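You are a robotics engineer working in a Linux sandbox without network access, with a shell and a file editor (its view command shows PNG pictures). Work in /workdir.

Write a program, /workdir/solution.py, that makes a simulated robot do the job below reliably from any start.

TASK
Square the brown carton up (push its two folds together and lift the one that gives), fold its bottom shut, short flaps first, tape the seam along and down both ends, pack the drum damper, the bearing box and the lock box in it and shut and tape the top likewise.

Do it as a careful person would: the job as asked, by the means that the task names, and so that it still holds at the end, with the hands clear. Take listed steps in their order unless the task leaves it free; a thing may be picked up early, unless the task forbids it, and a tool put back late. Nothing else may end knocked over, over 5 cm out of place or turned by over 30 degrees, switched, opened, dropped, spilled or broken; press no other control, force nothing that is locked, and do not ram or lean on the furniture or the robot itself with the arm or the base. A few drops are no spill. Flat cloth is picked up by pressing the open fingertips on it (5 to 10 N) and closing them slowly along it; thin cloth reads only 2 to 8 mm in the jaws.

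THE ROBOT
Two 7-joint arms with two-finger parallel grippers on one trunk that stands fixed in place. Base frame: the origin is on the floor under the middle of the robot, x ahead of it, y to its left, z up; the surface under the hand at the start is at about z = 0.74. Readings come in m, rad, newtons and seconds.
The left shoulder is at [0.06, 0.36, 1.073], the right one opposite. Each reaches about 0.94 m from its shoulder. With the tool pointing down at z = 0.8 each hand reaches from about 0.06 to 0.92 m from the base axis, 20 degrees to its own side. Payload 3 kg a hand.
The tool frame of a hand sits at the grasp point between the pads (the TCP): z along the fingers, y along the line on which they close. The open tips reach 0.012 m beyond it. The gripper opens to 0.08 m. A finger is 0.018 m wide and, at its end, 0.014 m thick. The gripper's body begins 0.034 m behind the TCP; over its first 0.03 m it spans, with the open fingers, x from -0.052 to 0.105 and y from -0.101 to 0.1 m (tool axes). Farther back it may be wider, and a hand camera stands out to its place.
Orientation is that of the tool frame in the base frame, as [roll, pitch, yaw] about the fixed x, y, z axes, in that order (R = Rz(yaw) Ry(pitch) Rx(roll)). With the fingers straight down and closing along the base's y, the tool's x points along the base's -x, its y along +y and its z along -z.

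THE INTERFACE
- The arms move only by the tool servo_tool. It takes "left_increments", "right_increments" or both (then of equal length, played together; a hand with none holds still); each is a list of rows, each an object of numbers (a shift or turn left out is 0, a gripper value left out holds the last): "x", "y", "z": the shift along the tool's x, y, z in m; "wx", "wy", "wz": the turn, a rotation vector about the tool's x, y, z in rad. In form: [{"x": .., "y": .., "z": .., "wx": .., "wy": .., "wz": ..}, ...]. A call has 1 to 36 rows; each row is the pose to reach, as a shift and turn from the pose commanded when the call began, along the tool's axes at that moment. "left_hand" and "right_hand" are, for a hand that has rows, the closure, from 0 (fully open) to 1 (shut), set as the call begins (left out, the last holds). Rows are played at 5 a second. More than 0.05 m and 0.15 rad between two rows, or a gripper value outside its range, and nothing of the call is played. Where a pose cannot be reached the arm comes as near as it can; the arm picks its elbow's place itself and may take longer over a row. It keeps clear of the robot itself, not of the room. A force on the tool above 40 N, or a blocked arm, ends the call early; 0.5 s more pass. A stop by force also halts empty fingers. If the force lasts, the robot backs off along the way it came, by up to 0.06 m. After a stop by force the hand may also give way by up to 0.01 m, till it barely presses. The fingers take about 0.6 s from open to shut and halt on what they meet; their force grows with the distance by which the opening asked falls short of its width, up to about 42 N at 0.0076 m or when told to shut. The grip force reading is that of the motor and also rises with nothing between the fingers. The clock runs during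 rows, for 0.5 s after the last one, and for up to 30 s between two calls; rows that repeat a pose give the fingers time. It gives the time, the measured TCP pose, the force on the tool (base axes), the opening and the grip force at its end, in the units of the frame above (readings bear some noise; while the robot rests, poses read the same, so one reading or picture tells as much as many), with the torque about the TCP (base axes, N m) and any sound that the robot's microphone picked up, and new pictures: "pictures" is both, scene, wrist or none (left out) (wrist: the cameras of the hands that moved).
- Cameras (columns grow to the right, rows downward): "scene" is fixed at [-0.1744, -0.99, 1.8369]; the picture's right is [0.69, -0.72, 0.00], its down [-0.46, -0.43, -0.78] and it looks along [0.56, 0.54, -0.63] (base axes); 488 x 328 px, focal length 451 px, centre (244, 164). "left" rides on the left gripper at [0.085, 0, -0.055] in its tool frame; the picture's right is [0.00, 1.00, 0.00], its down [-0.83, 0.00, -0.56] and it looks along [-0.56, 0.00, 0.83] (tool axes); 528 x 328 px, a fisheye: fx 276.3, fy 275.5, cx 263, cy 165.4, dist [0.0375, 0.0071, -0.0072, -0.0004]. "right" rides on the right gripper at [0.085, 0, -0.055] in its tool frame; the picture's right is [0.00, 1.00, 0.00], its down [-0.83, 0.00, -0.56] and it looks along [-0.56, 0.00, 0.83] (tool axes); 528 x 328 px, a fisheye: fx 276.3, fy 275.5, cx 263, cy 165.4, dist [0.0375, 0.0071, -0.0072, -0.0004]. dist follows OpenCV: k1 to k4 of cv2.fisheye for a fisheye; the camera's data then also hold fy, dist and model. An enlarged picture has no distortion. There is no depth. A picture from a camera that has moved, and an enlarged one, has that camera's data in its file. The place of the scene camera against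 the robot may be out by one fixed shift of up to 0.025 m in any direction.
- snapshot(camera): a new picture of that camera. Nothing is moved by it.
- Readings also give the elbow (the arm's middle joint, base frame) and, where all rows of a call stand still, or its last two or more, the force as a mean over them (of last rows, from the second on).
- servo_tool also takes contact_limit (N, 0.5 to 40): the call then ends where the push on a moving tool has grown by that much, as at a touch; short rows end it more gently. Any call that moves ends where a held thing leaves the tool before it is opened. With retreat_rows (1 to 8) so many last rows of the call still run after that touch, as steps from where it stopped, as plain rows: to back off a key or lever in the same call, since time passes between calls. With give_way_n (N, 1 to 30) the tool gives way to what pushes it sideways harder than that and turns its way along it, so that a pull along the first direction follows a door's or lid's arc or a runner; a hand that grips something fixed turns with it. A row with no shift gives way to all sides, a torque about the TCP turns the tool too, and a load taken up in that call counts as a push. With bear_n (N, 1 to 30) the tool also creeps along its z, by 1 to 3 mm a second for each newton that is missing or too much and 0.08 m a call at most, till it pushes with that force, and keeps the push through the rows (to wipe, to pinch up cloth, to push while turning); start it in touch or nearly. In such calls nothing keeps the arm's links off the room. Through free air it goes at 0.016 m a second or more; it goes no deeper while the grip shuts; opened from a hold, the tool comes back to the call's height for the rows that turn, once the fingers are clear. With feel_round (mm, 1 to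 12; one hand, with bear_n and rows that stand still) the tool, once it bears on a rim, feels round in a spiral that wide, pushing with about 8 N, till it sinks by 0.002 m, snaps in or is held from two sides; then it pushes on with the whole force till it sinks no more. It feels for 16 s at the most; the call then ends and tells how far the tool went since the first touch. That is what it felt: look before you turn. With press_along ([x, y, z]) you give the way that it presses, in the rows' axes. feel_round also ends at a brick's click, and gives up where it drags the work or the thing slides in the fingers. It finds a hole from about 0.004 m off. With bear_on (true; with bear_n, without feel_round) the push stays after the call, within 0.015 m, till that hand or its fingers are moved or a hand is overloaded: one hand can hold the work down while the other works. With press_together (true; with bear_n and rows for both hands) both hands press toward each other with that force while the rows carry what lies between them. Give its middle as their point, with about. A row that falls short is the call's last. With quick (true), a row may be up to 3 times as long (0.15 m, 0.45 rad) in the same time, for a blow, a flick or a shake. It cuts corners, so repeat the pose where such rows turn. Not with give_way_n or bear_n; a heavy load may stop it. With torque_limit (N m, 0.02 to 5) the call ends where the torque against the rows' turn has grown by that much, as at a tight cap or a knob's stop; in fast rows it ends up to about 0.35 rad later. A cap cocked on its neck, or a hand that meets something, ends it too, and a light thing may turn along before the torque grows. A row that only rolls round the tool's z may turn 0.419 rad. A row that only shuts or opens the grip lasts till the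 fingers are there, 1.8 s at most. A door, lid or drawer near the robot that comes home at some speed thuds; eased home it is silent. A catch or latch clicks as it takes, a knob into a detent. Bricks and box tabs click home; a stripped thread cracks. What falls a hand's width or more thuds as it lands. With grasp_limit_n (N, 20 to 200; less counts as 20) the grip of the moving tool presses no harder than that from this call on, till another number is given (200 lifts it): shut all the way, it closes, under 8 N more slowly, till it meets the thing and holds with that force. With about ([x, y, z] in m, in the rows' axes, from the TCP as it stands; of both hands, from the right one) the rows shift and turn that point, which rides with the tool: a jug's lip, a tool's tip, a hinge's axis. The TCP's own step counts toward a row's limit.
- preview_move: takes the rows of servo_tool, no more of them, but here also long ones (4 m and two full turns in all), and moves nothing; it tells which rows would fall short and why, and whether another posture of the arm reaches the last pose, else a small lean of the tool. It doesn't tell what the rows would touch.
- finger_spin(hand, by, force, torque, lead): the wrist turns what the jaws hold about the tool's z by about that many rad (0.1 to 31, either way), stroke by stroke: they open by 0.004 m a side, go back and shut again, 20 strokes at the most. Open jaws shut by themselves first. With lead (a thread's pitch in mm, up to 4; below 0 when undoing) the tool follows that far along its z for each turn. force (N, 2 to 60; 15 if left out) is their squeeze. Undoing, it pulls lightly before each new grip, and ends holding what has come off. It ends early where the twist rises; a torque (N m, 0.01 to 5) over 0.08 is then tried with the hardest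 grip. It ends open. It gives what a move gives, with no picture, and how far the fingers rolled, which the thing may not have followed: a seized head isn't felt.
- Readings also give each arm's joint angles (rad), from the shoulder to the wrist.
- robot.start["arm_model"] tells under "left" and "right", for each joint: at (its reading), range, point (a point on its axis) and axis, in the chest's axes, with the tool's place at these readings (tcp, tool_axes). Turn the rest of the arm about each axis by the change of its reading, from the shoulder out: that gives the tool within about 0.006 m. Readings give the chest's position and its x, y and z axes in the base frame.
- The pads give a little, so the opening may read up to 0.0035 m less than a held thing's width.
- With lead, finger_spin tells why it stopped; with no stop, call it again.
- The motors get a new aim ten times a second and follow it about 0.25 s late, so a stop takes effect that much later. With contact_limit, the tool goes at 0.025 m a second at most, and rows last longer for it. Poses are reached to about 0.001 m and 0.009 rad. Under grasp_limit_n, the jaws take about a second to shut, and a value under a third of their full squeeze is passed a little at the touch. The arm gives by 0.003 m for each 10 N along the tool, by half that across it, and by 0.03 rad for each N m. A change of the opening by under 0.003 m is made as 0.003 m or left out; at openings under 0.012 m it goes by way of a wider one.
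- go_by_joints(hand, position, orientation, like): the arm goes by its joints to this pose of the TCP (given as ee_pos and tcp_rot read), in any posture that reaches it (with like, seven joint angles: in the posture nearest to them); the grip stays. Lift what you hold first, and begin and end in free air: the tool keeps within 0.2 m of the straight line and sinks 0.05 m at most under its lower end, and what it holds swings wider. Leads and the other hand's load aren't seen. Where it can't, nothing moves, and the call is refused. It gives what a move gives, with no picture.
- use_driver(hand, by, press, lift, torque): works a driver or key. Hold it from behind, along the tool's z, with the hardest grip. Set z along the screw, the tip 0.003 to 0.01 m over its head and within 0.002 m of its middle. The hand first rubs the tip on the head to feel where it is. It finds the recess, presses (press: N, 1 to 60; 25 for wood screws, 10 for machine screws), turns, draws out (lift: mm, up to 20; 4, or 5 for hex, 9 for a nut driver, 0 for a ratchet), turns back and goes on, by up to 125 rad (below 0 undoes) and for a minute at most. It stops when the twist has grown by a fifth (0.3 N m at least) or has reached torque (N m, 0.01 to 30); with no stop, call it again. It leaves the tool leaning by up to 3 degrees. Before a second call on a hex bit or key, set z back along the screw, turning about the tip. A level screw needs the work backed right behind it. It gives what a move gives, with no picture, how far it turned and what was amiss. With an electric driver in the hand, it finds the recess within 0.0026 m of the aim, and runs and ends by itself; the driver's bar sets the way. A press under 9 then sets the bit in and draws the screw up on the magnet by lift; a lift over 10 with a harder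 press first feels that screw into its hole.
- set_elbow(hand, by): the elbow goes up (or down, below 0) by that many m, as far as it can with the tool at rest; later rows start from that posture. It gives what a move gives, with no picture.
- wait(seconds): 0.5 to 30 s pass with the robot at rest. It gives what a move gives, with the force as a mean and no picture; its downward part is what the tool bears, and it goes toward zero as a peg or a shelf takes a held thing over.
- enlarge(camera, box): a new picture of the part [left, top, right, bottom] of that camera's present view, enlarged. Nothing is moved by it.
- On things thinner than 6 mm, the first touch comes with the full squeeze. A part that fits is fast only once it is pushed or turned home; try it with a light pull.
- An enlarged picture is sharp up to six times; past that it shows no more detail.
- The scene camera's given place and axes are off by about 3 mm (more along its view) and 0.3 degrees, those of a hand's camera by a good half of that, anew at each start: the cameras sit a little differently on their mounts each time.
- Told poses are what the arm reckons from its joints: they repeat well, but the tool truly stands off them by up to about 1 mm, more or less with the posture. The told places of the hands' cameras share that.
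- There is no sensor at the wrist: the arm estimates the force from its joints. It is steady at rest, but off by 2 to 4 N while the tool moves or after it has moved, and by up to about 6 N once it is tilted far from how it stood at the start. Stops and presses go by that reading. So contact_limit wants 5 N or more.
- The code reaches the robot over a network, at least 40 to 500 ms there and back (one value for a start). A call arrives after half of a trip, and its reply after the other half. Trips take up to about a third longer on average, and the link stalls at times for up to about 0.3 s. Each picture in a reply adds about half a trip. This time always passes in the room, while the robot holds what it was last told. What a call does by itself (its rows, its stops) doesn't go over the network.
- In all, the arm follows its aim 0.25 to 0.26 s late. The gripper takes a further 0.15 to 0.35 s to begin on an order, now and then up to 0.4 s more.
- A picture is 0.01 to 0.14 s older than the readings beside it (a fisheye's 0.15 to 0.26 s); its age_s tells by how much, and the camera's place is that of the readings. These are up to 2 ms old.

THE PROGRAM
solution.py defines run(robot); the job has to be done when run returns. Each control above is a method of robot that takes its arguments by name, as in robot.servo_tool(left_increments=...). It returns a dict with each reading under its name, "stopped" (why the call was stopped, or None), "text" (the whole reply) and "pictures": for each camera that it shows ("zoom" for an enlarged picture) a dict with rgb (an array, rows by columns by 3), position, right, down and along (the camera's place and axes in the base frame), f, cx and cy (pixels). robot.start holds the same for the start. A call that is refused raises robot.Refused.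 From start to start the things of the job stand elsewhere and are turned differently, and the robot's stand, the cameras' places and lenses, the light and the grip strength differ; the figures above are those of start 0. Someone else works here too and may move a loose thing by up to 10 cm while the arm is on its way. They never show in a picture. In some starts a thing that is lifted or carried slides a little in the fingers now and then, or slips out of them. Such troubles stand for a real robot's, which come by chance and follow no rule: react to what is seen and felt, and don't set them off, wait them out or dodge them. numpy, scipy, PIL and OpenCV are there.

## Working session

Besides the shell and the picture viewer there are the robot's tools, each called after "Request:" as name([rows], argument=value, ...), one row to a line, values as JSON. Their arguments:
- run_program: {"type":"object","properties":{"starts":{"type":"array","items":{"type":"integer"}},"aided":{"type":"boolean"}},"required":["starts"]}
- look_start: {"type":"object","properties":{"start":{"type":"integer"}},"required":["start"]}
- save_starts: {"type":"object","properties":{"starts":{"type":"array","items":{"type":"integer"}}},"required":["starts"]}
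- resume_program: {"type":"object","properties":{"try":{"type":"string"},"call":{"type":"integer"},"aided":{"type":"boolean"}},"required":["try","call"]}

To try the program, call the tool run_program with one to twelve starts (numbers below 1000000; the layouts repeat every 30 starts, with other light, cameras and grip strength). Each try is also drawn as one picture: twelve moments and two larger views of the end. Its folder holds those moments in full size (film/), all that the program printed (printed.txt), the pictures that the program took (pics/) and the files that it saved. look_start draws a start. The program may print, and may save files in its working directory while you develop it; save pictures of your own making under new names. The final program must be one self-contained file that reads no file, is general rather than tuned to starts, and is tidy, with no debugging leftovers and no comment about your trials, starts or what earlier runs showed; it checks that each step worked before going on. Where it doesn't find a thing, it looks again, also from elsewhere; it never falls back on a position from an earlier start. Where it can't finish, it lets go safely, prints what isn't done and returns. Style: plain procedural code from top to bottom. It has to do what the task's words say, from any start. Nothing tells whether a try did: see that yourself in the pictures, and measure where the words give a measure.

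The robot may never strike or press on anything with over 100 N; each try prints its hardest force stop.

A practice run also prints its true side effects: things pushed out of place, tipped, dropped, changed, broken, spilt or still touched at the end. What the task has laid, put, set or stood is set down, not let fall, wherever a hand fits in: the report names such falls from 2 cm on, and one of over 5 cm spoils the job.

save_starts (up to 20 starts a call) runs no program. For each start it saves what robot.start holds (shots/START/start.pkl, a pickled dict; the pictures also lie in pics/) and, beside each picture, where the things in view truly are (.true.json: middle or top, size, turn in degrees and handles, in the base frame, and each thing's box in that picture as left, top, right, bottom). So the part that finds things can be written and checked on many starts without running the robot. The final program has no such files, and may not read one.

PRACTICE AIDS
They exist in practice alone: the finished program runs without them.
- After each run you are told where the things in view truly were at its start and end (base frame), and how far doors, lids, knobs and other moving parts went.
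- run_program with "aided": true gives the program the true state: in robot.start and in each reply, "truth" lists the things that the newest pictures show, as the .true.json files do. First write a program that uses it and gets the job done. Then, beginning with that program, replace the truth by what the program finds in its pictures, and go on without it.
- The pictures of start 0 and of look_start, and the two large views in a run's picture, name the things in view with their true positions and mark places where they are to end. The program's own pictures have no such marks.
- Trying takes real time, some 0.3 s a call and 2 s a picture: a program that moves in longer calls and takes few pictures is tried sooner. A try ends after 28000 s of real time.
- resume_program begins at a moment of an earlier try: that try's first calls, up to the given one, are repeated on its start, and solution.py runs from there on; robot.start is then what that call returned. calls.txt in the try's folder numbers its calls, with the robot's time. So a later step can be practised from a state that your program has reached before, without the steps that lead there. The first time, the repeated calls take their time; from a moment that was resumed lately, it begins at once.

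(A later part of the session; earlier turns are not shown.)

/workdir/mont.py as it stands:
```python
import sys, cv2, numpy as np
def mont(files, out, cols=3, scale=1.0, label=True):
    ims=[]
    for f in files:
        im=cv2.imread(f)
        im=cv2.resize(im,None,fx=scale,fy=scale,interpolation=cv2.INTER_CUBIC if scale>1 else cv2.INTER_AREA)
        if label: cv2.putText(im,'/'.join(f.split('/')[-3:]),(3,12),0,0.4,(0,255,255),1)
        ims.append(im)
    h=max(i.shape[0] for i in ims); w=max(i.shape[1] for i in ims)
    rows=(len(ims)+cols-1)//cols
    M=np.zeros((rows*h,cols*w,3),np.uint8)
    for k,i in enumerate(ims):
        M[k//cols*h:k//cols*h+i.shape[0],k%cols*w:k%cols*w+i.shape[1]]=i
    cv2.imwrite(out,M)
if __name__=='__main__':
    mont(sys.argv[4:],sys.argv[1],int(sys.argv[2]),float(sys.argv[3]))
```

Request:
run_program(starts=[6], aided=true)

```text
start 6: the program crashed; ended at 7 s after 11 calls; force stops 0; side effects: none; picture: runs/002_start6/film.png
truly, at the start (base frame, m): brown carton middle [0.692, -0.172, 0.742], turned -63.0 degrees; drum damper middle [0.761, 0.059, 0.753], turned -41.0 degrees; brown carton inside top [0.653, -0.192, 0.818], turned -63.0 degrees; bearing box middle [0.61, 0.147, 0.752], turned -84.0 degrees; lock box middle [0.791, 0.185, 0.759], turned -11.0 degrees; brown carton back bottom flap middle [0.68, -0.346, 0.751], turned to 0.0 degrees (shut 90.0, open 0.0); brown carton front bottom flap middle [0.613, -0.212, 0.742], turned to 0.0 degrees (shut 90.0, open 0.0); brown carton back wall middle [0.759, -0.306, 0.751], turned to 178.0 degrees (shut 90.0, open 0.0); brown carton left bottom flap middle [0.603, -0.183, 0.748], turned to 0.0 degrees (shut 90.0, open 0.0); red tape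 gun middle [0.762, -0.5, 0.769], turned 6.0 degrees; brown carton left wall middle [0.679, -0.145, 0.748], turned to 2.0 degrees (shut 90.0, open 0.0); brown carton back top flap middle [0.839, -0.267, 0.751], turned to 0.0 degrees (shut 90.0, open 0.0); brown carton front top flap middle [0.772, -0.133, 0.742], turned to 0.0 degrees (shut 90.0, open 0.0); brown carton left top flap middle [0.755, -0.107, 0.748], turned to 0.0 degrees (shut 90.0, open 0.0)
truly, at the end (base frame, m): brown carton middle [0.692, -0.172, 0.742], turned -63.0 degrees; drum damper middle [0.761, 0.059, 0.753], turned -41.0 degrees; brown carton inside top [0.653, -0.192, 0.818], turned -63.0 degrees; bearing box middle [0.61, 0.147, 0.752], turned -84.0 degrees; lock box middle [0.791, 0.185, 0.759], turned -11.0 degrees; brown carton left top flap middle [0.755, -0.107, 0.748], turned to 0.0 degrees (shut 90.0, open 0.0); brown carton left wall middle [0.679, -0.145, 0.748], turned to 2.0 degrees (shut 90.0, open 0.0); brown carton front top flap middle [0.772, -0.133, 0.742], turned to 0.0 degrees (shut 90.0, open 0.0); brown carton left bottom flap middle [0.603, -0.183, 0.748], turned to 0.0 degrees (shut 90.0, open 0.0); brown carton front bottom flap middle [0.613, -0.212, 0.742], turned to 0.0 degrees (shut 90.0, open 0.0); brown carton back top flap middle [0.839, -0.267, 0.751], turned to 0.0 degrees (shut 90.0, open 0.0); brown carton back wall middle [0.759, -0.306, 0.751], turned to 178.0 degrees (shut 90.0, open 0.0); leaflet middle [1.006, -0.104, 0.873], turned -89.0 degrees; brown carton right top flap middle [0.849, -0.295, 0.744], turned to -0.0 degrees (shut 90.0, open 0.0); brown carton right wall middle [0.773, -0.334, 0.744], turned to 2.0 degrees (shut 90.0, open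 0.0); brown carton back bottom flap middle [0.68, -0.346, 0.751], turned to 0.0 degrees (shut 90.0, open 0.0)
truly, parts that move: brown carton back bottom flap turns from 90 (shut) to 0 (open) degrees: 0 at the start, 0 to 0 on the way, 0 at the end; brown carton front bottom flap turns from 90 (shut) to 0 (open) degrees: 0 at the start, 0 to 0 on the way, 0 at the end; brown carton back wall turns from 90 (shut) to 0 (open) degrees: 178 at the start, 178 to 178 on the way, 178 at the end; brown carton left bottom flap turns from 90 (shut) to 0 (open) degrees: 0 at the start, 0 to 0 on the way, 0 at the end; brown carton left wall turns from 90 (shut) to 0 (open) degrees: 2 at the start, 2 to 2 on the way, 2 at the end; brown carton back top flap turns from 90 (shut) to 0 (open) degrees: 0 at the start, 0 to 0 on the way, 0 at the end; brown carton front top flap turns from 90 (shut) to 0 (open) degrees: 0 at the start, 0 to 0 on the way, 0 at the end; brown carton left top flap turns from 90 (shut) to 0 (open) degrees: 0 at the start, 0 to 0 on the way, 0 at the end
now": 0.0, "shut_open": [90.0, 0.0]}, {"name": "brown carton left top flap", "centre": [0.755, -0.107, 0.748], "handles": [[0.782, -0.094, 0.748]], "moves": "turns", "axis": [-0.45, 0.89, -0.03], "pivot": [0.721, -0.124, 0.748], "now": 0.0, "shut_open": [90.0, 0.0]}]
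time: 4.2
left_ee_pos: [0.5557, 0.1456, 1.0604]
left_tcp_rot: [-3.142, 0.0, -3.141]
left_contact_force: [-0.4, 0.3, 0.2]
left_wrist_torque: [0.01, 0.01, -0.05]
left_gripper_width: 0.08
left_gripper_force: 0.0
left_joint angles: [0.323, -0.01, 0.086, 2.112, 0.002, 1.042, 0.407]
left_elbow: [0.132, 0.3278, 1.39]
right_ee_pos: [0.7998, -0.4997, 0.9502]
right_tcp_rot: [3.136, 0.554, 3.142]
right_contact_force: [-1.0, -0.1, -1.1]
right_wrist_torque: [0.06, -0.07, 0.0]
right_gripper_width: 0.08
right_gripper_force: 0.0
right_joint angles: [-0.052, 0.579, -0.129, 1.754, 0.531, 0.298, -0.609]
right_elbow: [0.301, -0.3831, 1.2931]
chest position: [0.0, 0.0002, 1.0731]
chest axes: [[1.0, 0.0, -0.0001], [0.0, 1.0, -0.0001], [0.0001, 0.0001, 1.0]]
time: 6.8
left_ee_pos: [0.5556, 0.1455, 1.0604]
left_tcp_rot: [-3.142, 0.0, -3.141]
left_contact_force: [-0.6, -0.3, 0.2]
left_wrist_torque: [0.12, -0.07, 0.06]
left_gripper_width: 0.08
left_gripper_force: 0.1
left_joint angles: [0.323, -0.01, 0.086, 2.112, 0.002, 1.042, 0.407]
left_elbow: [0.132, 0.3278, 1.39]
right_ee_pos: [0.7198, -0.0998, 0.9705]
right_tcp_rot: [3.142, 0.45, -3.136]
right_contact_force: [-1.4, -1.2, -1.5]
right_wrist_torque: [0.18, -0.28, 0.01]
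right_gripper_width: 0.08
right_gripper_force: 0.0
right_joint angles: [0.846, 0.487, -0.489, 1.885, 0.077, 0.408, 0.386]
right_elbow: [0.2299, -0.227, 1.3181]
chest position: [0.0, 0.0001, 1.0731]
chest axes: [[1.0, 0.0001, 0.0], [-0.0001, 1.0, 0.0], [0.0, 0.0, 1.0]]
Traceback (most recent call last):
  File "solution.py", line 22, in run
    go('right',[0.72,-0.1,0.97],[np.pi,-0.45,np.pi])
    ~~^^^^^^^^^^^^^^^^^^^^^^^^^^^^^^^^^^^^^^^^^^^^^^
  File "solution.py", line 11, in go
    r=robot.go_by_joints(hand=hand,position=list(p),orientation=list(rpy))
Refused: it found no way there; nothing moved
```

```bash
cd /workdir; ls -R runs/002_start6 | head -60; cat runs/002_start6/calls.txt; grep -o '{"name": "red tape gun[^}]*}' runs/002_start6/printed.txt
```

```text
runs/002_start6:
calls.txt
film
film.png
pics
printed.txt
solution.py

runs/002_start6/film:
00_0s.png
01_0s.png
02_0s.png
03_7s.png
04_7s.png
05_7s.png
06_7s.png
07_7s.png
08_7s.png
09_7s.png
10_7s.png
11_7s.png

runs/002_start6/pics:
000_left.json
000_left.png
000_right.json
000_right.png
000_scene.json
000_scene.png
001_zoom.json
001_zoom.png
002_zoom.json
002_zoom.png
003_zoom.json
003_zoom.png
005_right.json
005_right.png
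006_zoom.json
006_zoom.png
008_right.json
008_right.png
011_right.json
011_right.png
1 0.1 s enlarge
2 0.2 s enlarge
3 0.3 s enlarge
4 2.2 s go_by_joints
5 2.3 s snapshot
6 2.4 s enlarge
7 4.2 s go_by_joints
8 4.3 s snapshot
9 6.8 s go_by_joints
10 6.9 s snapshot
{"name": "red tape gun", "centre": [0.762, -0.5, 0.769], "size": [0.307, 0.125, 0.058], "yaw": 6.0, "tilt": 0, "foot_top_z": [0.74, 0.798], "handles": [[0.67, -0.527, 0.769]]}
{"name": "red tape gun", "centre": [0.762, -0.5, 0.769], "size": [0.307, 0.125, 0.058], "yaw": 6.0, "tilt": 0, "foot_top_z": [0.74, 0.798], "handles": [[0.67, -0.527, 0.769]]}
```

```bash
cd /workdir; python3 mont.py v/a.png 2 1 runs/002_start6/pics/00{1,2,3,6}_zoom.png; python3 mont.py v/b.png 2 1.5 runs/002_start6/pics/0{05,08,11}_right.png; cat runs/002_start6/pics/006_zoom.json; python3 -c "
import cv2;print(cv2.imread('runs/002_start6/pics/006_zoom.png').shape, cv2.imread('runs/002_start6/film/00_0s.png').shape)"
```

```text
{"position": [0.6632, -0.4993, 1.0043], "right": [0.0014, 1.0, 0.0008], "down": [0.8275, -0.0017, 0.5614], "along": [0.5613, -0.0001, -0.8275], "f": 504.8, "cx": 234.9, "cy": 206.7, "age_s": 0.197}(528, 528, 3) (400, 640, 3)
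```

View /workdir/v/a.png

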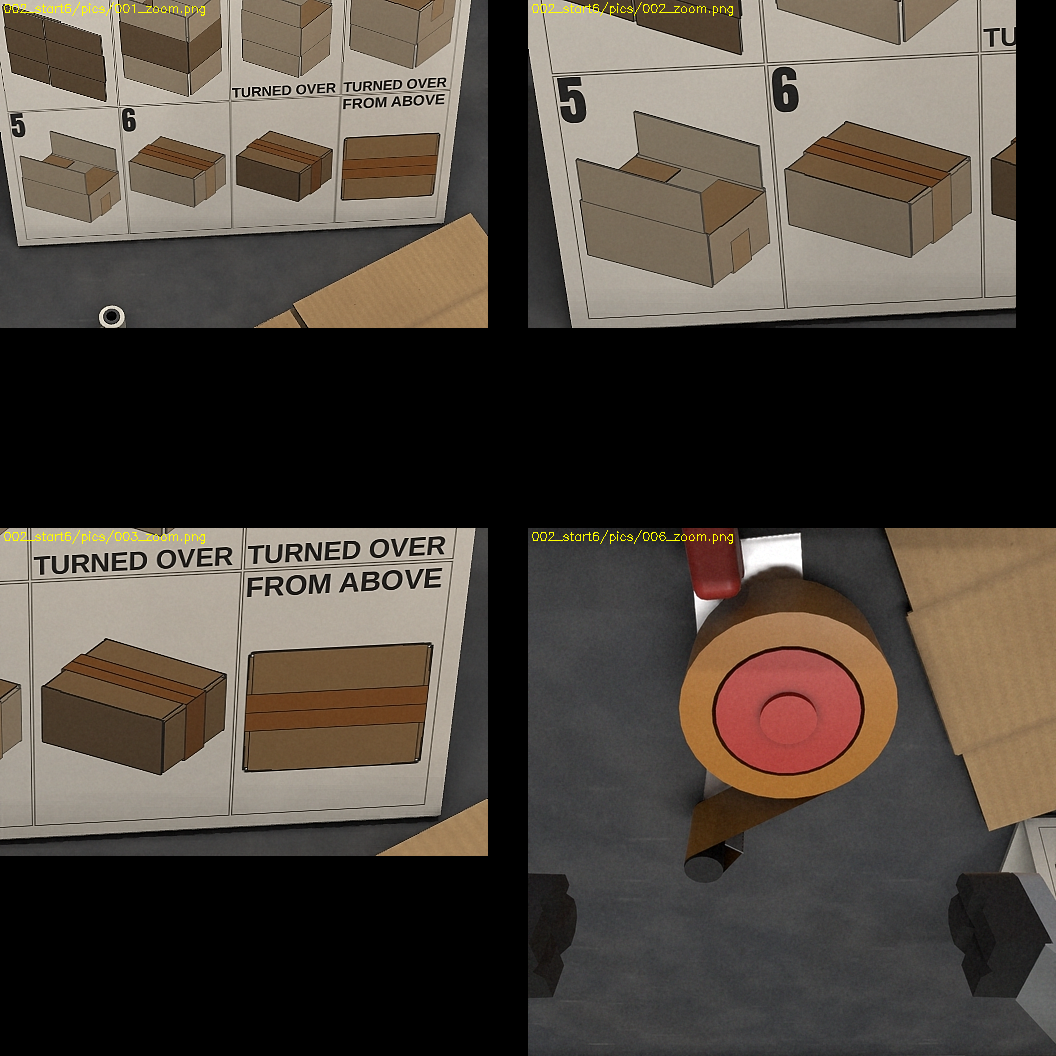

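View /workdir/v/b.png

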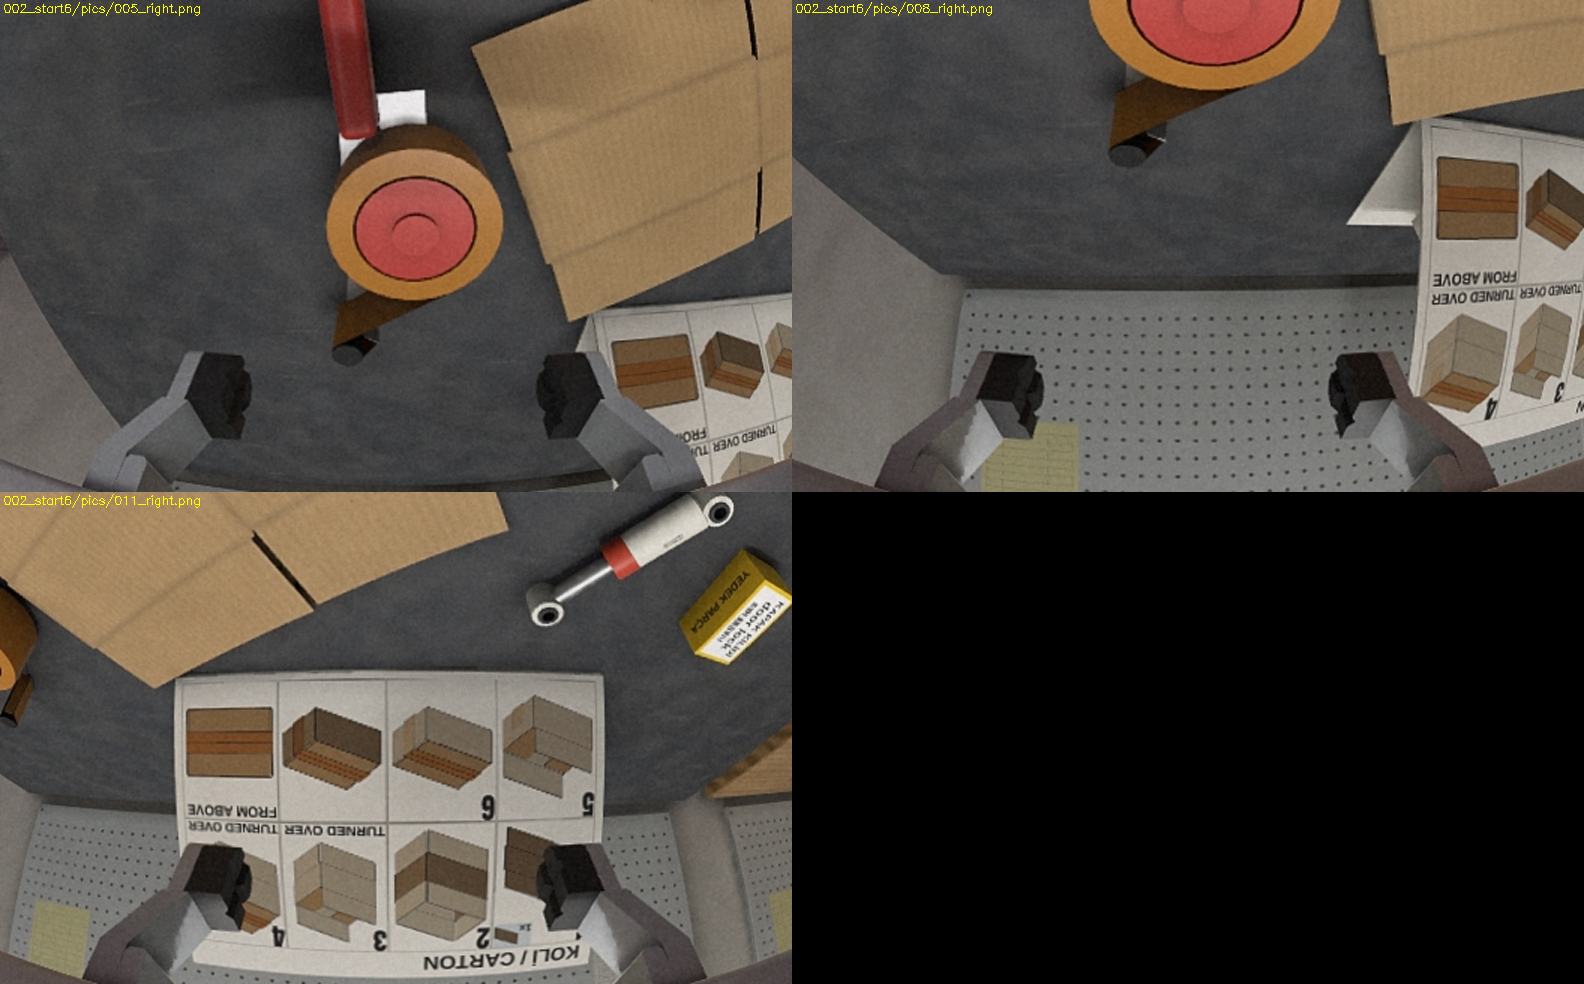

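View /workdir/runs/002_start6/film.png

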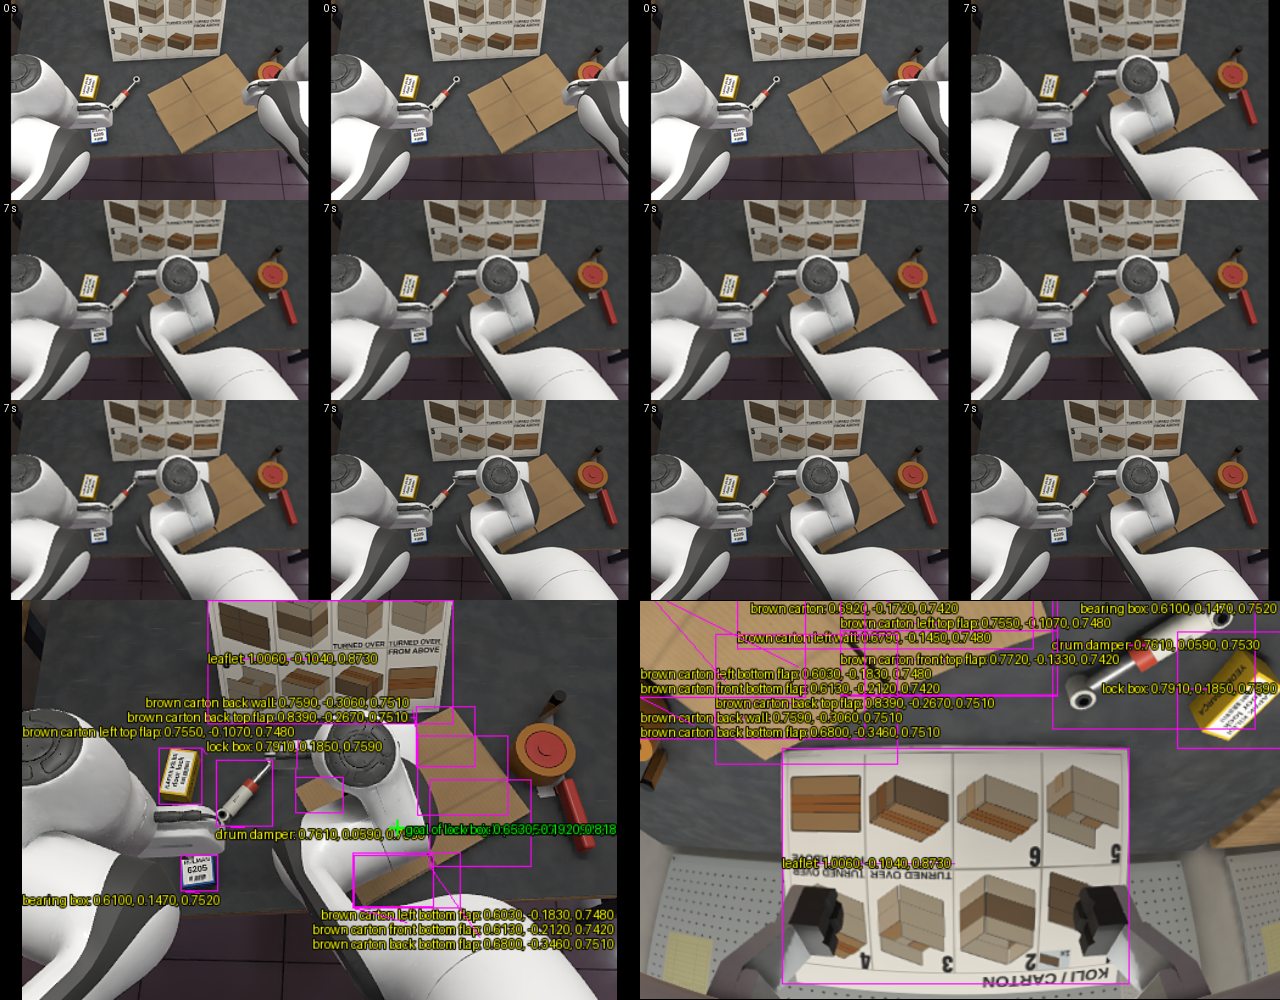

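```bash
cd /workdir; cat > solution.py <<'E'
import numpy as np, cv2, json
from scipy.spatial.transform import Rotation as Rot
def run(robot):
    s=robot.start
    def go(hand,p,R):
        try:
            r=robot.go_by_joints(hand=hand,position=list(map(float,p)),orientation=list(map(float,Rot.from_matrix(R).as_euler('xyz'))))
            print(r[hand+'_ee_pos'],r[hand+'_tcp_rot'])
            return r
        except robot.Refused as e:
            print('refused',e)
    Rc=np.array([[0,1,0],[-.8275,0,-.5614],[-.5614,0,.8275]]).T
    def view(hand,c,tgt,down,box=(164,64,364,264)):
        a=np.array(tgt,float)-c; a/=np.linalg.norm(a)
        d=np.array(down,float); d-=a*(a@d); d/=np.linalg.norm(d)
        rr=np.cross(d,a)
        R=np.array([rr,d,a]).T@Rc.T
        p=np.array(c)-R@np.array([0.085,0,-0.055])
        if go(hand,p,R):
            robot.wait(seconds=0.5)
            robot.snapshot(camera=hand)
            robot.enlarge(camera=hand,box=list(box))
    view('right',np.array([0.76,-0.50,1.10]),[0.76,-0.50,0.77],[1,0,0],box=(124,24,404,304))
    view('right',np.array([0.88,-0.51,0.98]),[0.88,-0.51,0.77],[0,1,0],box=(214,114,314,214))
    view('right',np.array([0.86,-0.36,0.93]),[0.88,-0.51,0.77],[0,-1,-1],box=(194,94,334,234))
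    view('right',np.array([0.86,-0.66,0.93]),[0.88,-0.51,0.77],[0,1,-1],box=(194,94,334,234))
    view('right',np.array([0.70,-0.70,0.93]),[0.72,-0.51,0.77],[0,1,-1],box=(124,24,404,304))
    view('right',np.array([0.68,-0.33,0.93]),[0.72,-0.51,0.77],[0,-1,-1],box=(124,24,404,304))
E
```

```text
(no output)
```

Request:
run_program(starts=[6], aided=true)

```text
start 6: the program ran to its end; ended at 25 s after 18 calls; force stops 0; side effects: none; picture: runs/003_start6/film.png
truly, at the start (base frame, m): brown carton middle [0.692, -0.172, 0.742], turned -63.0 degrees; drum damper middle [0.761, 0.059, 0.753], turned -41.0 degrees; brown carton inside top [0.653, -0.192, 0.818], turned -63.0 degrees; bearing box middle [0.61, 0.147, 0.752], turned -84.0 degrees; lock box middle [0.791, 0.185, 0.759], turned -11.0 degrees; brown carton back bottom flap middle [0.68, -0.346, 0.751], turned to 0.0 degrees (shut 90.0, open 0.0); brown carton front bottom flap middle [0.613, -0.212, 0.742], turned to 0.0 degrees (shut 90.0, open 0.0); brown carton back wall middle [0.759, -0.306, 0.751], turned to 178.0 degrees (shut 90.0, open 0.0); brown carton left bottom flap middle [0.603, -0.183, 0.748], turned to 0.0 degrees (shut 90.0, open 0.0); red tape gun middle [0.762, -0.5, 0.769], turned 6.0 degrees; brown carton left wall middle [0.679, -0.145, 0.748], turned to 2.0 degrees (shut 90.0, open 0.0); brown carton back top flap middle [0.839, -0.267, 0.751], turned to 0.0 degrees (shut 90.0, open 0.0); brown carton front top flap middle [0.772, -0.133, 0.742], turned to 0.0 degrees (shut 90.0, open 0.0); brown carton left top flap middle [0.755, -0.107, 0.748], turned to 0.0 degrees (shut 90.0, open 0.0)
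truly, at the end (base frame, m): brown carton middle [0.693, -0.168, 0.742], turned -66.0 degrees; drum damper middle [0.761, 0.059, 0.753], turned -41.0 degrees; brown carton inside top [0.653, -0.186, 0.818], turned -66.0 degrees; bearing box middle [0.61, 0.147, 0.752], turned -84.0 degrees; lock box middle [0.791, 0.185, 0.759], turned -11.0 degrees; brown carton back bottom flap middle [0.675, -0.341, 0.751], turned to 0.0 degrees (shut 90.0, open 0.0); red tape gun middle [0.72, -0.478, 0.769], turned -9.0 degrees; brown carton back wall middle [0.756, -0.304, 0.751], turned to 178.0 degrees (shut 90.0, open 0.0); brown carton front bottom flap middle [0.613, -0.205, 0.742], turned to 0.0 degrees (shut 90.0, open 0.0); brown carton back top flap middle [0.836, -0.267, 0.751], turned to 0.0 degrees (shut 90.0, open 0.0); brown carton left bottom flap middle [0.604, -0.176, 0.748], turned to 0.0 degrees (shut 90.0, open 0.0); brown carton left wall middle [0.681, -0.14, 0.748], turned to 2.0 degrees (shut 90.0, open 0.0); brown carton front top flap middle [0.774, -0.131, 0.742], turned to 0.0 degrees (shut 90.0, open 0.0); brown carton left top flap middle [0.758, -0.105, 0.748], turned to 0.0 degrees (shut 90.0, open 0.0); leaflet middle [1.006, -0.104, 0.873], turned -89.0 degrees
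truly, parts that move: brown carton back bottom flap turns from 90 (shut) to 0 (open) degrees: 0 at the start, 0 to 0 on the way, 0 at the end; brown carton front bottom flap turns from 90 (shut) to 0 (open) degrees: 0 at the start, 0 to 0 on the way, 0 at the end; brown carton back wall turns from 90 (shut) to 0 (open) degrees: 178 at the start, 178 to 178 on the way, 178 at the end; brown carton left bottom flap turns from 90 (shut) to 0 (open) degrees: 0 at the start, 0 to 0 on the way, 0 at the end; brown carton left wall turns from 90 (shut) to 0 (open) degrees: 2 at the start, 2 to 2 on the way, 2 at the end; brown carton back top flap turns from 90 (shut) to 0 (open) degrees: 0 at the start, 0 to 0 on the way, 0 at the end; brown carton front top flap turns from 90 (shut) to 0 (open) degrees: 0 at the start, 0 to 0 on the way, 0 at the end; brown carton left top flap turns from 90 (shut) to 0 (open) degrees: 0 at the start, 0 to 0 on the way, 0 at the end
refused it found no way there; nothing moved
refused it found no way there; nothing moved
[0.8318, -0.4353, 0.8687] [2.379, -0.273, 0.714]
[0.8315, -0.5842, 0.8684] [-2.375, -0.27, -0.717]
[0.6806, -0.6456, 0.8469] [-1.953, -1.019, -0.143]
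[0.6585, -0.3942, 0.8546] [2.048, -0.719, 0.445]
```

```bash
cd /workdir; ls runs/003_start6/pics/*zoom.png; python3 mont.py v/a.png 2 1.3 runs/003_start6/pics/*_zoom.png
```

```text
runs/003_start6/pics/007_zoom.png
runs/003_start6/pics/011_zoom.png
runs/003_start6/pics/016_zoom.png
runs/003_start6/pics/021_zoom.png
```

View /workdir/v/a.png

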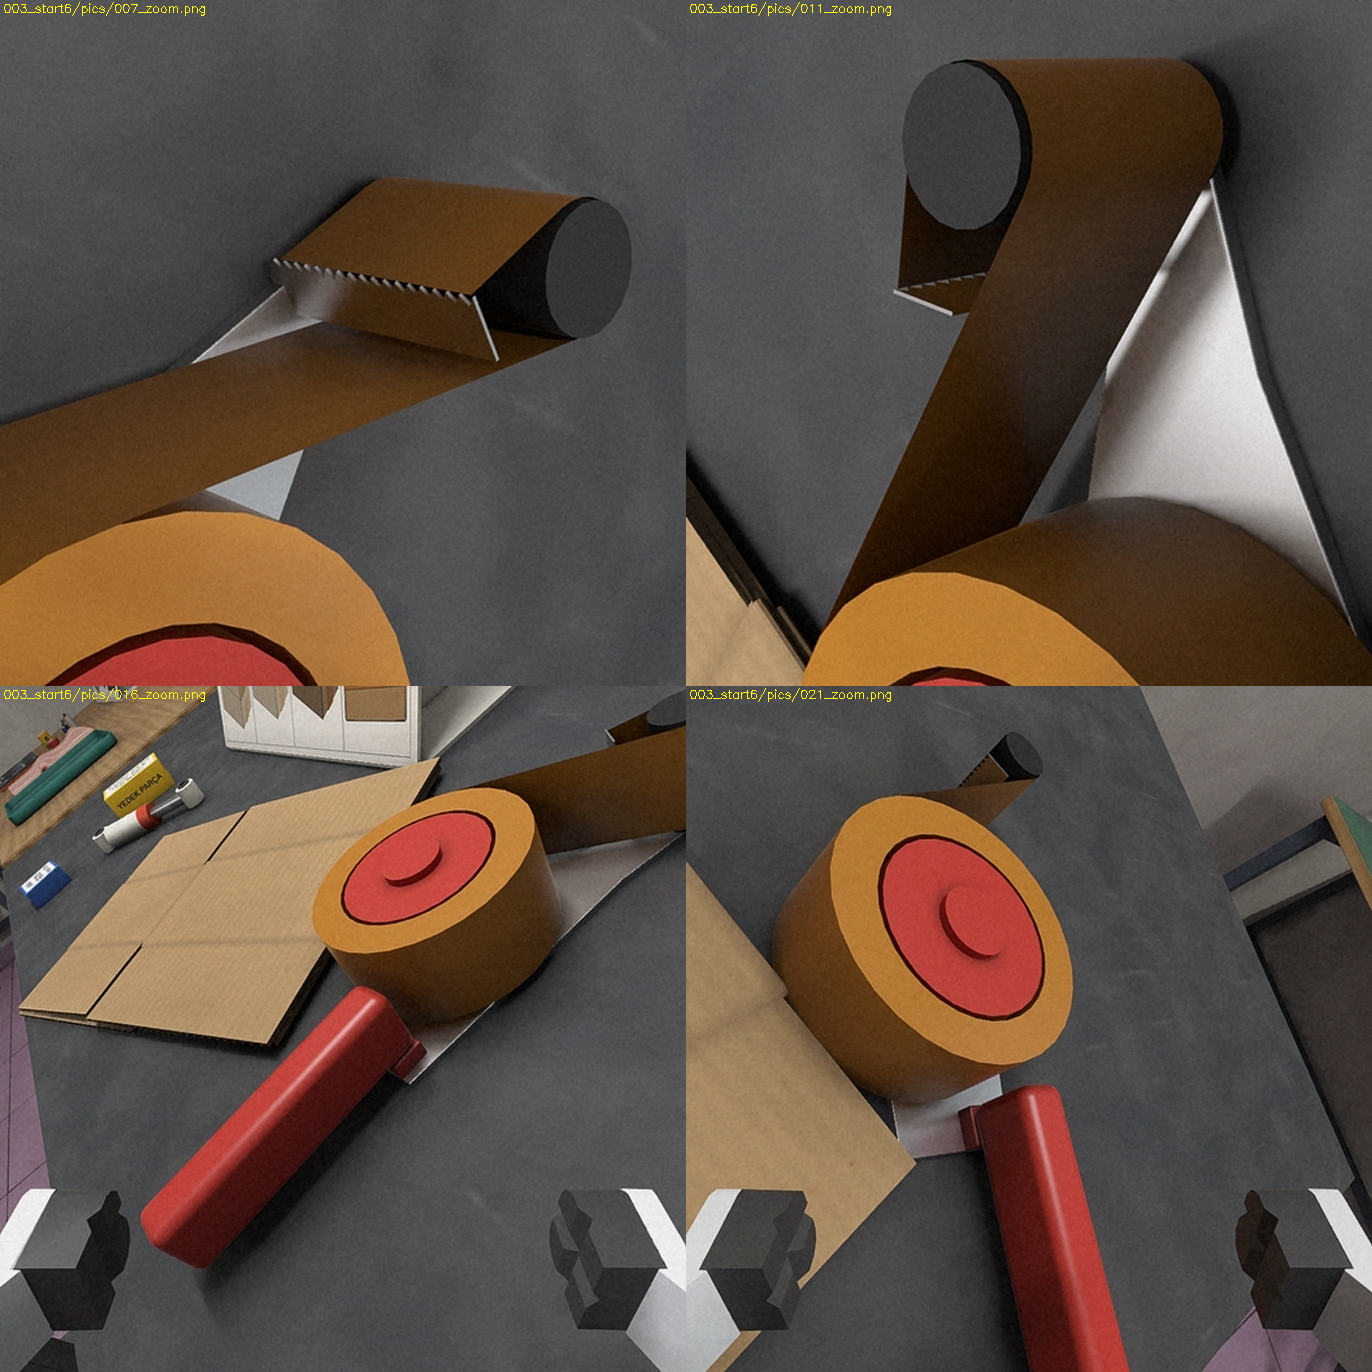

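```bash
cd /workdir
cat > lib.py <<'E'
import numpy as np, cv2, json
from scipy.spatial.transform import Rotation as Rot
HANDS=('left','right')
X,Y,Z=np.eye(3)
def unit(v):
    v=np.asarray(v,float); return v/np.linalg.norm(v)
def rot(axis,deg): return Rot.from_rotvec(unit(axis)*np.radians(deg)).as_matrix()
def pose(p=(0,0,0),R=np.eye(3)):
    T=np.eye(4); T[:3,:3]=R; T[:3,3]=p; return T
def inv(T): return pose(-T[:3,:3].T@T[:3,3],T[:3,:3].T)
def at(T,p): return np.asarray(p,float)@T[:3,:3].T+T[:3,3]
def aim(z,x):
    z=unit(z); x=unit(np.asarray(x,float)-z*np.dot(x,z)); return np.array([x,np.cross(z,x),z]).T
def shifted(T,d): return pose(T[:3,3]+d,T[:3,:3])
DOWN=aim(-Z,-X)
def gap(A,B): return np.linalg.norm(A[:3,3]-B[:3,3]), Rot.from_matrix(A[:3,:3].T@B[:3,:3]).magnitude()
def blend(A,B,s):
    w=Rot.from_matrix(A[:3,:3].T@B[:3,:3]).as_rotvec()
    return pose(A[:3,3]+s*(B[:3,3]-A[:3,3]),A[:3,:3]@Rot.from_rotvec(s*w).as_matrix())
class S: pass
def measured(h): return pose(S.last[h+'_ee_pos'],Rot.from_euler('xyz',S.last[h+'_tcp_rot']).as_matrix())
def force(h): return np.array(S.last[h+'_contact_force'])
def begin(robot):
    S.robot=robot; S.last=robot.start
    if 'left_ee_pos' not in S.last: S.last=robot.wait(seconds=0.5)
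    S.cmd={h:measured(h) for h in HANDS}; S.truth={}; S.n=0
    keep(robot.start)
def keep(r):
    if r.get('truth'):
        t=r['truth']
        if isinstance(t,dict): t=t.get('things',t)
        S.seen={a['name']:a for a in t}; S.truth.update(S.seen)
    return r
def rows_of(A,path):
    out=[]
    for B in path:
        D=inv(A)@B; w=Rot.from_matrix(D[:3,:3]).as_rotvec()
        out.append(dict(zip(('x','y','z','wx','wy','wz'),map(float,[*D[:3,3],*w]))))
    return out
def move(left=None,right=None,step=0.03,turn=0.12,grip=None,rest=0,quiet=False,**opt):
    way={h:(w if isinstance(w,list) else [w]) for h,w in zip(HANDS,(left,right)) if w is not None}
    grip=grip or {}
    for h in grip: way.setdefault(h,[S.cmd[h]])
    n=max(map(len,way.values()))
    way={h:[S.cmd[h]]+w+[w[-1]]*(n-len(w)) for h,w in way.items()}
    path={h:[] for h in way}
    for i in range(n):
        k=max(1,*[int(np.ceil(max(d/step,a/turn)-1e-6)) for d,a in (gap(w[i],w[i+1]) for w in way.values())])
        for h,w in way.items(): path[h]+=[blend(w[i],w[i+1],(j+1)/k) for j in range(k)]
    for h in path: path[h]+=[path[h][-1]]*rest
    total=len(next(iter(path.values())))
    for i in range(0,total,36):
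        args={h+'_increments':rows_of(S.cmd[h],p[i:i+36]) for h,p in path.items()}
        args.update({h+'_hand':float(g) for h,g in grip.items()})
        S.last=keep(S.robot.servo_tool(**args,**opt))
        for h,p in path.items():
            S.cmd[h]=p[i:i+36][-1]
            d,a=gap(S.cmd[h],measured(h))
            if S.last['stopped'] or d>0.012 or a>0.08 or 'bear_n' in opt or 'give_way_n' in opt:
                if not S.last['stopped']: print('  resync',h,round(d,4),round(a,3))
                S.cmd[h]=measured(h)
        if not quiet: status(path)
        if S.last['stopped']: return False
    return True
def status(hands=HANDS):
    r=S.last
    print('t%.1f'%r['time'],*[f"{h[0]} {np.round(r[h+'_ee_pos'],4).tolist()} F{r[h+'_contact_force']} w{r[h+'_gripper_width']}" for h in hands],r['stopped'] or '',r.get('sound',''))
def snap(cam='scene'):
    r=keep(S.robot.snapshot(camera=cam)); return r['pictures'][cam]
def angles():
    print('   ',' '.join(n.replace('brown carton ','').replace(' ','_').replace('_flap','')+'=%.0f'%t['now'] for n,t in sorted(S.seen.items()) if 'now' in t),'| in',[S.seen['brown carton inside'][k] for k in ('top','yaw')] if 'brown carton inside' in S.seen else None, [S.seen['brown carton'][k] for k in ('centre','yaw','tilt')] if 'brown carton' in S.seen else None)
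def save(name,pic): cv2.imwrite(name+'.png',pic['rgb'][:,:,::-1])
E
cat > mk.sh <<'E'
#!/bin/bash
cat lib.py "$@" > solution.py
E
chmod +x mk.sh
cat > e1.py <<'E'
def run(robot):
    begin(robot)
    c=S.truth['brown carton']; yaw=c['yaw']+90
    F=pose([*c['centre'][:2],0.74],rot(Z,yaw))   # x away from robot, y left; origin under the middle of the front wall
    R=F[:3,:3]@aim(-Z,-X)
    def P(x,y,z,Rl=np.eye(3)): return F@pose([x,y,z],Rl@DOWN)
    RL=rot(Z,90); RR=rot(Z,-90)
    yl=0.105+0.009; yr=-0.105-0.15-0.009
    move(left=P(0,yl+0.015,0.2,RL),right=P(0,yr-0.015,0.2,RR),grip={'left':1,'right':1},pictures='both')
    print(S.last['text'])
    angles()
    move(left=P(0,yl+0.012,0.014,RL),right=P(0,yr-0.012,0.014,RR),step=0.02,pictures='both')
    angles()
    for d in (0.006,0.003,0.0,-0.002,-0.004,-0.007):
        move(left=P(0,yl+d,0.014,RL),right=P(0,yr-d,0.014,RR),step=0.002,rest=2,pictures='scene')
        angles()
E
./mk.sh e1.py
```

```text
(no output)
```

Request:
run_program(starts=[9], aided=true)

```text
start 9: the program ran to its end; ended at 15 s after 8 calls; force stops 0; side effects: wj carton is still touched; wj carton right is still touched; wj carton back is still touched; wj carton left is still touched; picture: runs/004_start9/film.png
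truly, at the start (base frame, m): brown carton middle [0.706, -0.126, 0.742], turned -93.0 degrees; drum damper middle [0.781, 0.052, 0.753], turned 9.0 degrees; brown carton inside top [0.661, -0.124, 0.818], turned -93.0 degrees; bearing box middle [0.628, 0.182, 0.752], turned -91.0 degrees; lock box middle [0.726, 0.237, 0.759], turned -10.0 degrees; brown carton back bottom flap middle [0.61, -0.272, 0.751], turned to 0.0 degrees (shut 90.0, open 0.0); brown carton front bottom flap middle [0.617, -0.122, 0.742], turned to 0.0 degrees (shut 90.0, open 0.0); brown carton back wall middle [0.699, -0.276, 0.751], turned to 178.0 degrees (shut 90.0, open 0.0); brown carton left bottom flap middle [0.622, -0.092, 0.748], turned to 0.0 degrees (shut 90.0, open 0.0); brown carton left wall middle [0.707, -0.096, 0.748], turned to 2.0 degrees (shut 90.0, open 0.0); brown carton back top flap middle [0.788, -0.28, 0.751], turned to 0.0 degrees (shut 90.0, open 0.0); brown carton front top flap middle [0.794, -0.13, 0.742], turned to 0.0 degrees (shut 90.0, open 0.0); brown carton left top flap middle [0.792, -0.1, 0.748], turned to 0.0 degrees (shut 90.0, open 0.0)
truly, at the end (base frame, m): drum damper middle [0.781, 0.052, 0.753], turned 9.0 degrees; brown carton left wall middle [0.708, -0.096, 0.748], turned to 2.0 degrees (shut 90.0, open 0.0); brown carton back wall middle [0.699, -0.275, 0.751], turned to 178.0 degrees (shut 90.0, open 0.0); brown carton left top flap middle [0.793, -0.1, 0.748], turned to 0.0 degrees (shut 90.0, open 0.0); brown carton left bottom flap middle [0.624, -0.091, 0.748], turned to 0.0 degrees (shut 90.0, open 0.0); brown carton back bottom flap middle [0.611, -0.271, 0.751], turned to 0.0 degrees (shut 90.0, open 0.0); brown carton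 back top flap middle [0.788, -0.28, 0.751], turned to 0.0 degrees (shut 90.0, open 0.0); brown carton front bottom flap middle [0.618, -0.121, 0.742], turned to 0.0 degrees (shut 90.0, open 0.0); red tape gun middle [0.79, -0.542, 0.769], turned -11.0 degrees; leaflet middle [1.092, -0.184, 0.873], turned -110.0 degrees
truly, parts that move: brown carton back bottom flap turns from 90 (shut) to 0 (open) degrees: 0 at the start, 0 to 0 on the way, 0 at the end; brown carton front bottom flap turns from 90 (shut) to 0 (open) degrees: 0 at the start, 0 to 0 on the way, 0 at the end; brown carton back wall turns from 90 (shut) to 0 (open) degrees: 178 at the start, 178 to 178 on the way, 178 at the end; brown carton left bottom flap turns from 90 (shut) to 0 (open) degrees: 0 at the start, 0 to 0 on the way, 0 at the end; brown carton left wall turns from 90 (shut) to 0 (open) degrees: 2 at the start, 2 to 2 on the way, 2 at the end; brown carton back top flap turns from 90 (shut) to 0 (open) degrees: 0 at the start, 0 to 0 on the way, 0 at the end; brown carton front top flap turns from 90 (shut) to 0 (open) degrees: 0 at the start, 0 to 0 on the way, 0 at the end; brown carton left top flap turns from 90 (shut) to 0 (open) degrees: 0 at the start, 0 to 0 on the way, 0 at the end
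: [-3.14, -0.002, -1.621]
left_contact_force: [-0.2, -1.6, 0.0]
left_wrist_torque: [-0.05, 0.15, 0.04]
left_gripper_width: 0.0
left_gripper_force: 16.6
left_joint angles: [0.522, 0.752, -0.031, 1.292, 0.026, 1.096, 2.009]
left_elbow: [0.301, 0.224, 1.2469]
right_ee_pos: [0.6916, -0.4047, 0.9396]
right_tcp_rot: [-3.138, -0.002, 1.522]
right_contact_force: [0.6, 0.9, 0.5]
right_wrist_torque: [0.17, 0.17, -0.07]
right_gripper_width: 0.0
right_gripper_force: 16.8
right_joint angles: [0.063, 0.405, -0.147, 1.871, 0.077, 0.874, 1.499]
right_elbow: [0.26, -0.3589, 1.331]
left joints allow a turn about the tool's z of: [5.934, -0.175]
right joints allow a turn about the tool's z of: [1.047, -5.76]
chest position: [-0.0, -0.0001, 1.0729]
chest axes: [[1.0, -0.0001, -0.0001], [0.0001, 1.0, 0.0], [0.0001, 0.0, 1.0]]
    back_bottom=0 back_top=0 back_wall=178 front_bottom=0 front_top=0 left_bottom=0 left_top=0 left_wall=2 | in [[0.661, -0.124, 0.818], -93.0] None
t6.3 l [0.7122, -0.0002, 0.7547] F[-0.5, -3.3, -0.8] w0.0 r [0.6915, -0.401, 0.7538] F[3.1, 0.7, 1.9] w0.0  
    back_bottom=0 back_top=0 back_wall=178 front_bottom=0 left_bottom=0 left_top=0 left_wall=2 | in None None
t8.1 l [0.7119, -0.006, 0.7537] F[0.9, -2.9, -0.9] w0.0 r [0.6917, -0.3955, 0.7537] F[2.0, 0.7, 1.2] w0.0  
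    back_bottom=0 back_top=0 back_wall=178 front_bottom=0 left_bottom=0 left_top=0 left_wall=2 | in None None
t9.6 l [0.7116, -0.0092, 0.754] F[0.5, -2.6, 0.0] w0.0 r [0.6919, -0.3921, 0.7538] F[0.9, 1.6, 1.4] w0.0  
    back_bottom=0 back_top=0 back_wall=178 front_bottom=0 left_bottom=0 left_top=0 left_wall=2 | in None None
t11.0 l [0.7118, -0.0119, 0.7545] F[0.6, -1.6, 0.1] w0.0 r [0.6923, -0.3892, 0.7538] F[-0.2, -0.8, 0.7] w0.0  
    back_bottom=0 back_top=0 back_wall=178 front_bottom=0 left_bottom=0 left_top=0 left_wall=2 | in None None
t12.3 l [0.7122, -0.012, 0.7543] F[0.2, 2.1, 0.3] w0.0 r [0.6924, -0.389, 0.7539] F[-1.3, -3.8, 1.1] w0.0  
    back_bottom=0 back_top=0 back_wall=178 front_bottom=0 left_bottom=0 left_top=0 left_wall=2 | in None None
t13.7 l [0.7127, -0.0121, 0.7541] F[0.2, 5.6, 0.7] w0.0 r [0.6922, -0.389, 0.7539] F[-1.6, -8.5, 1.5] w0.0  
    back_bottom=0 back_top=0 back_wall=178 front_bottom=0 left_bottom=0 left_top=0 left_wall=2 | in None None
t15.2 l [0.7136, -0.0121, 0.754] F[-0.2, 10.4, 1.8] w0.0 r [0.6921, -0.3889, 0.7539] F[-0.5, -14.1, 1.4] w0.0  
    back_bottom=0 back_top=0 back_wall=178 front_bottom=0 left_bottom=0 left_top=0 left_wall=2 | in None None
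```

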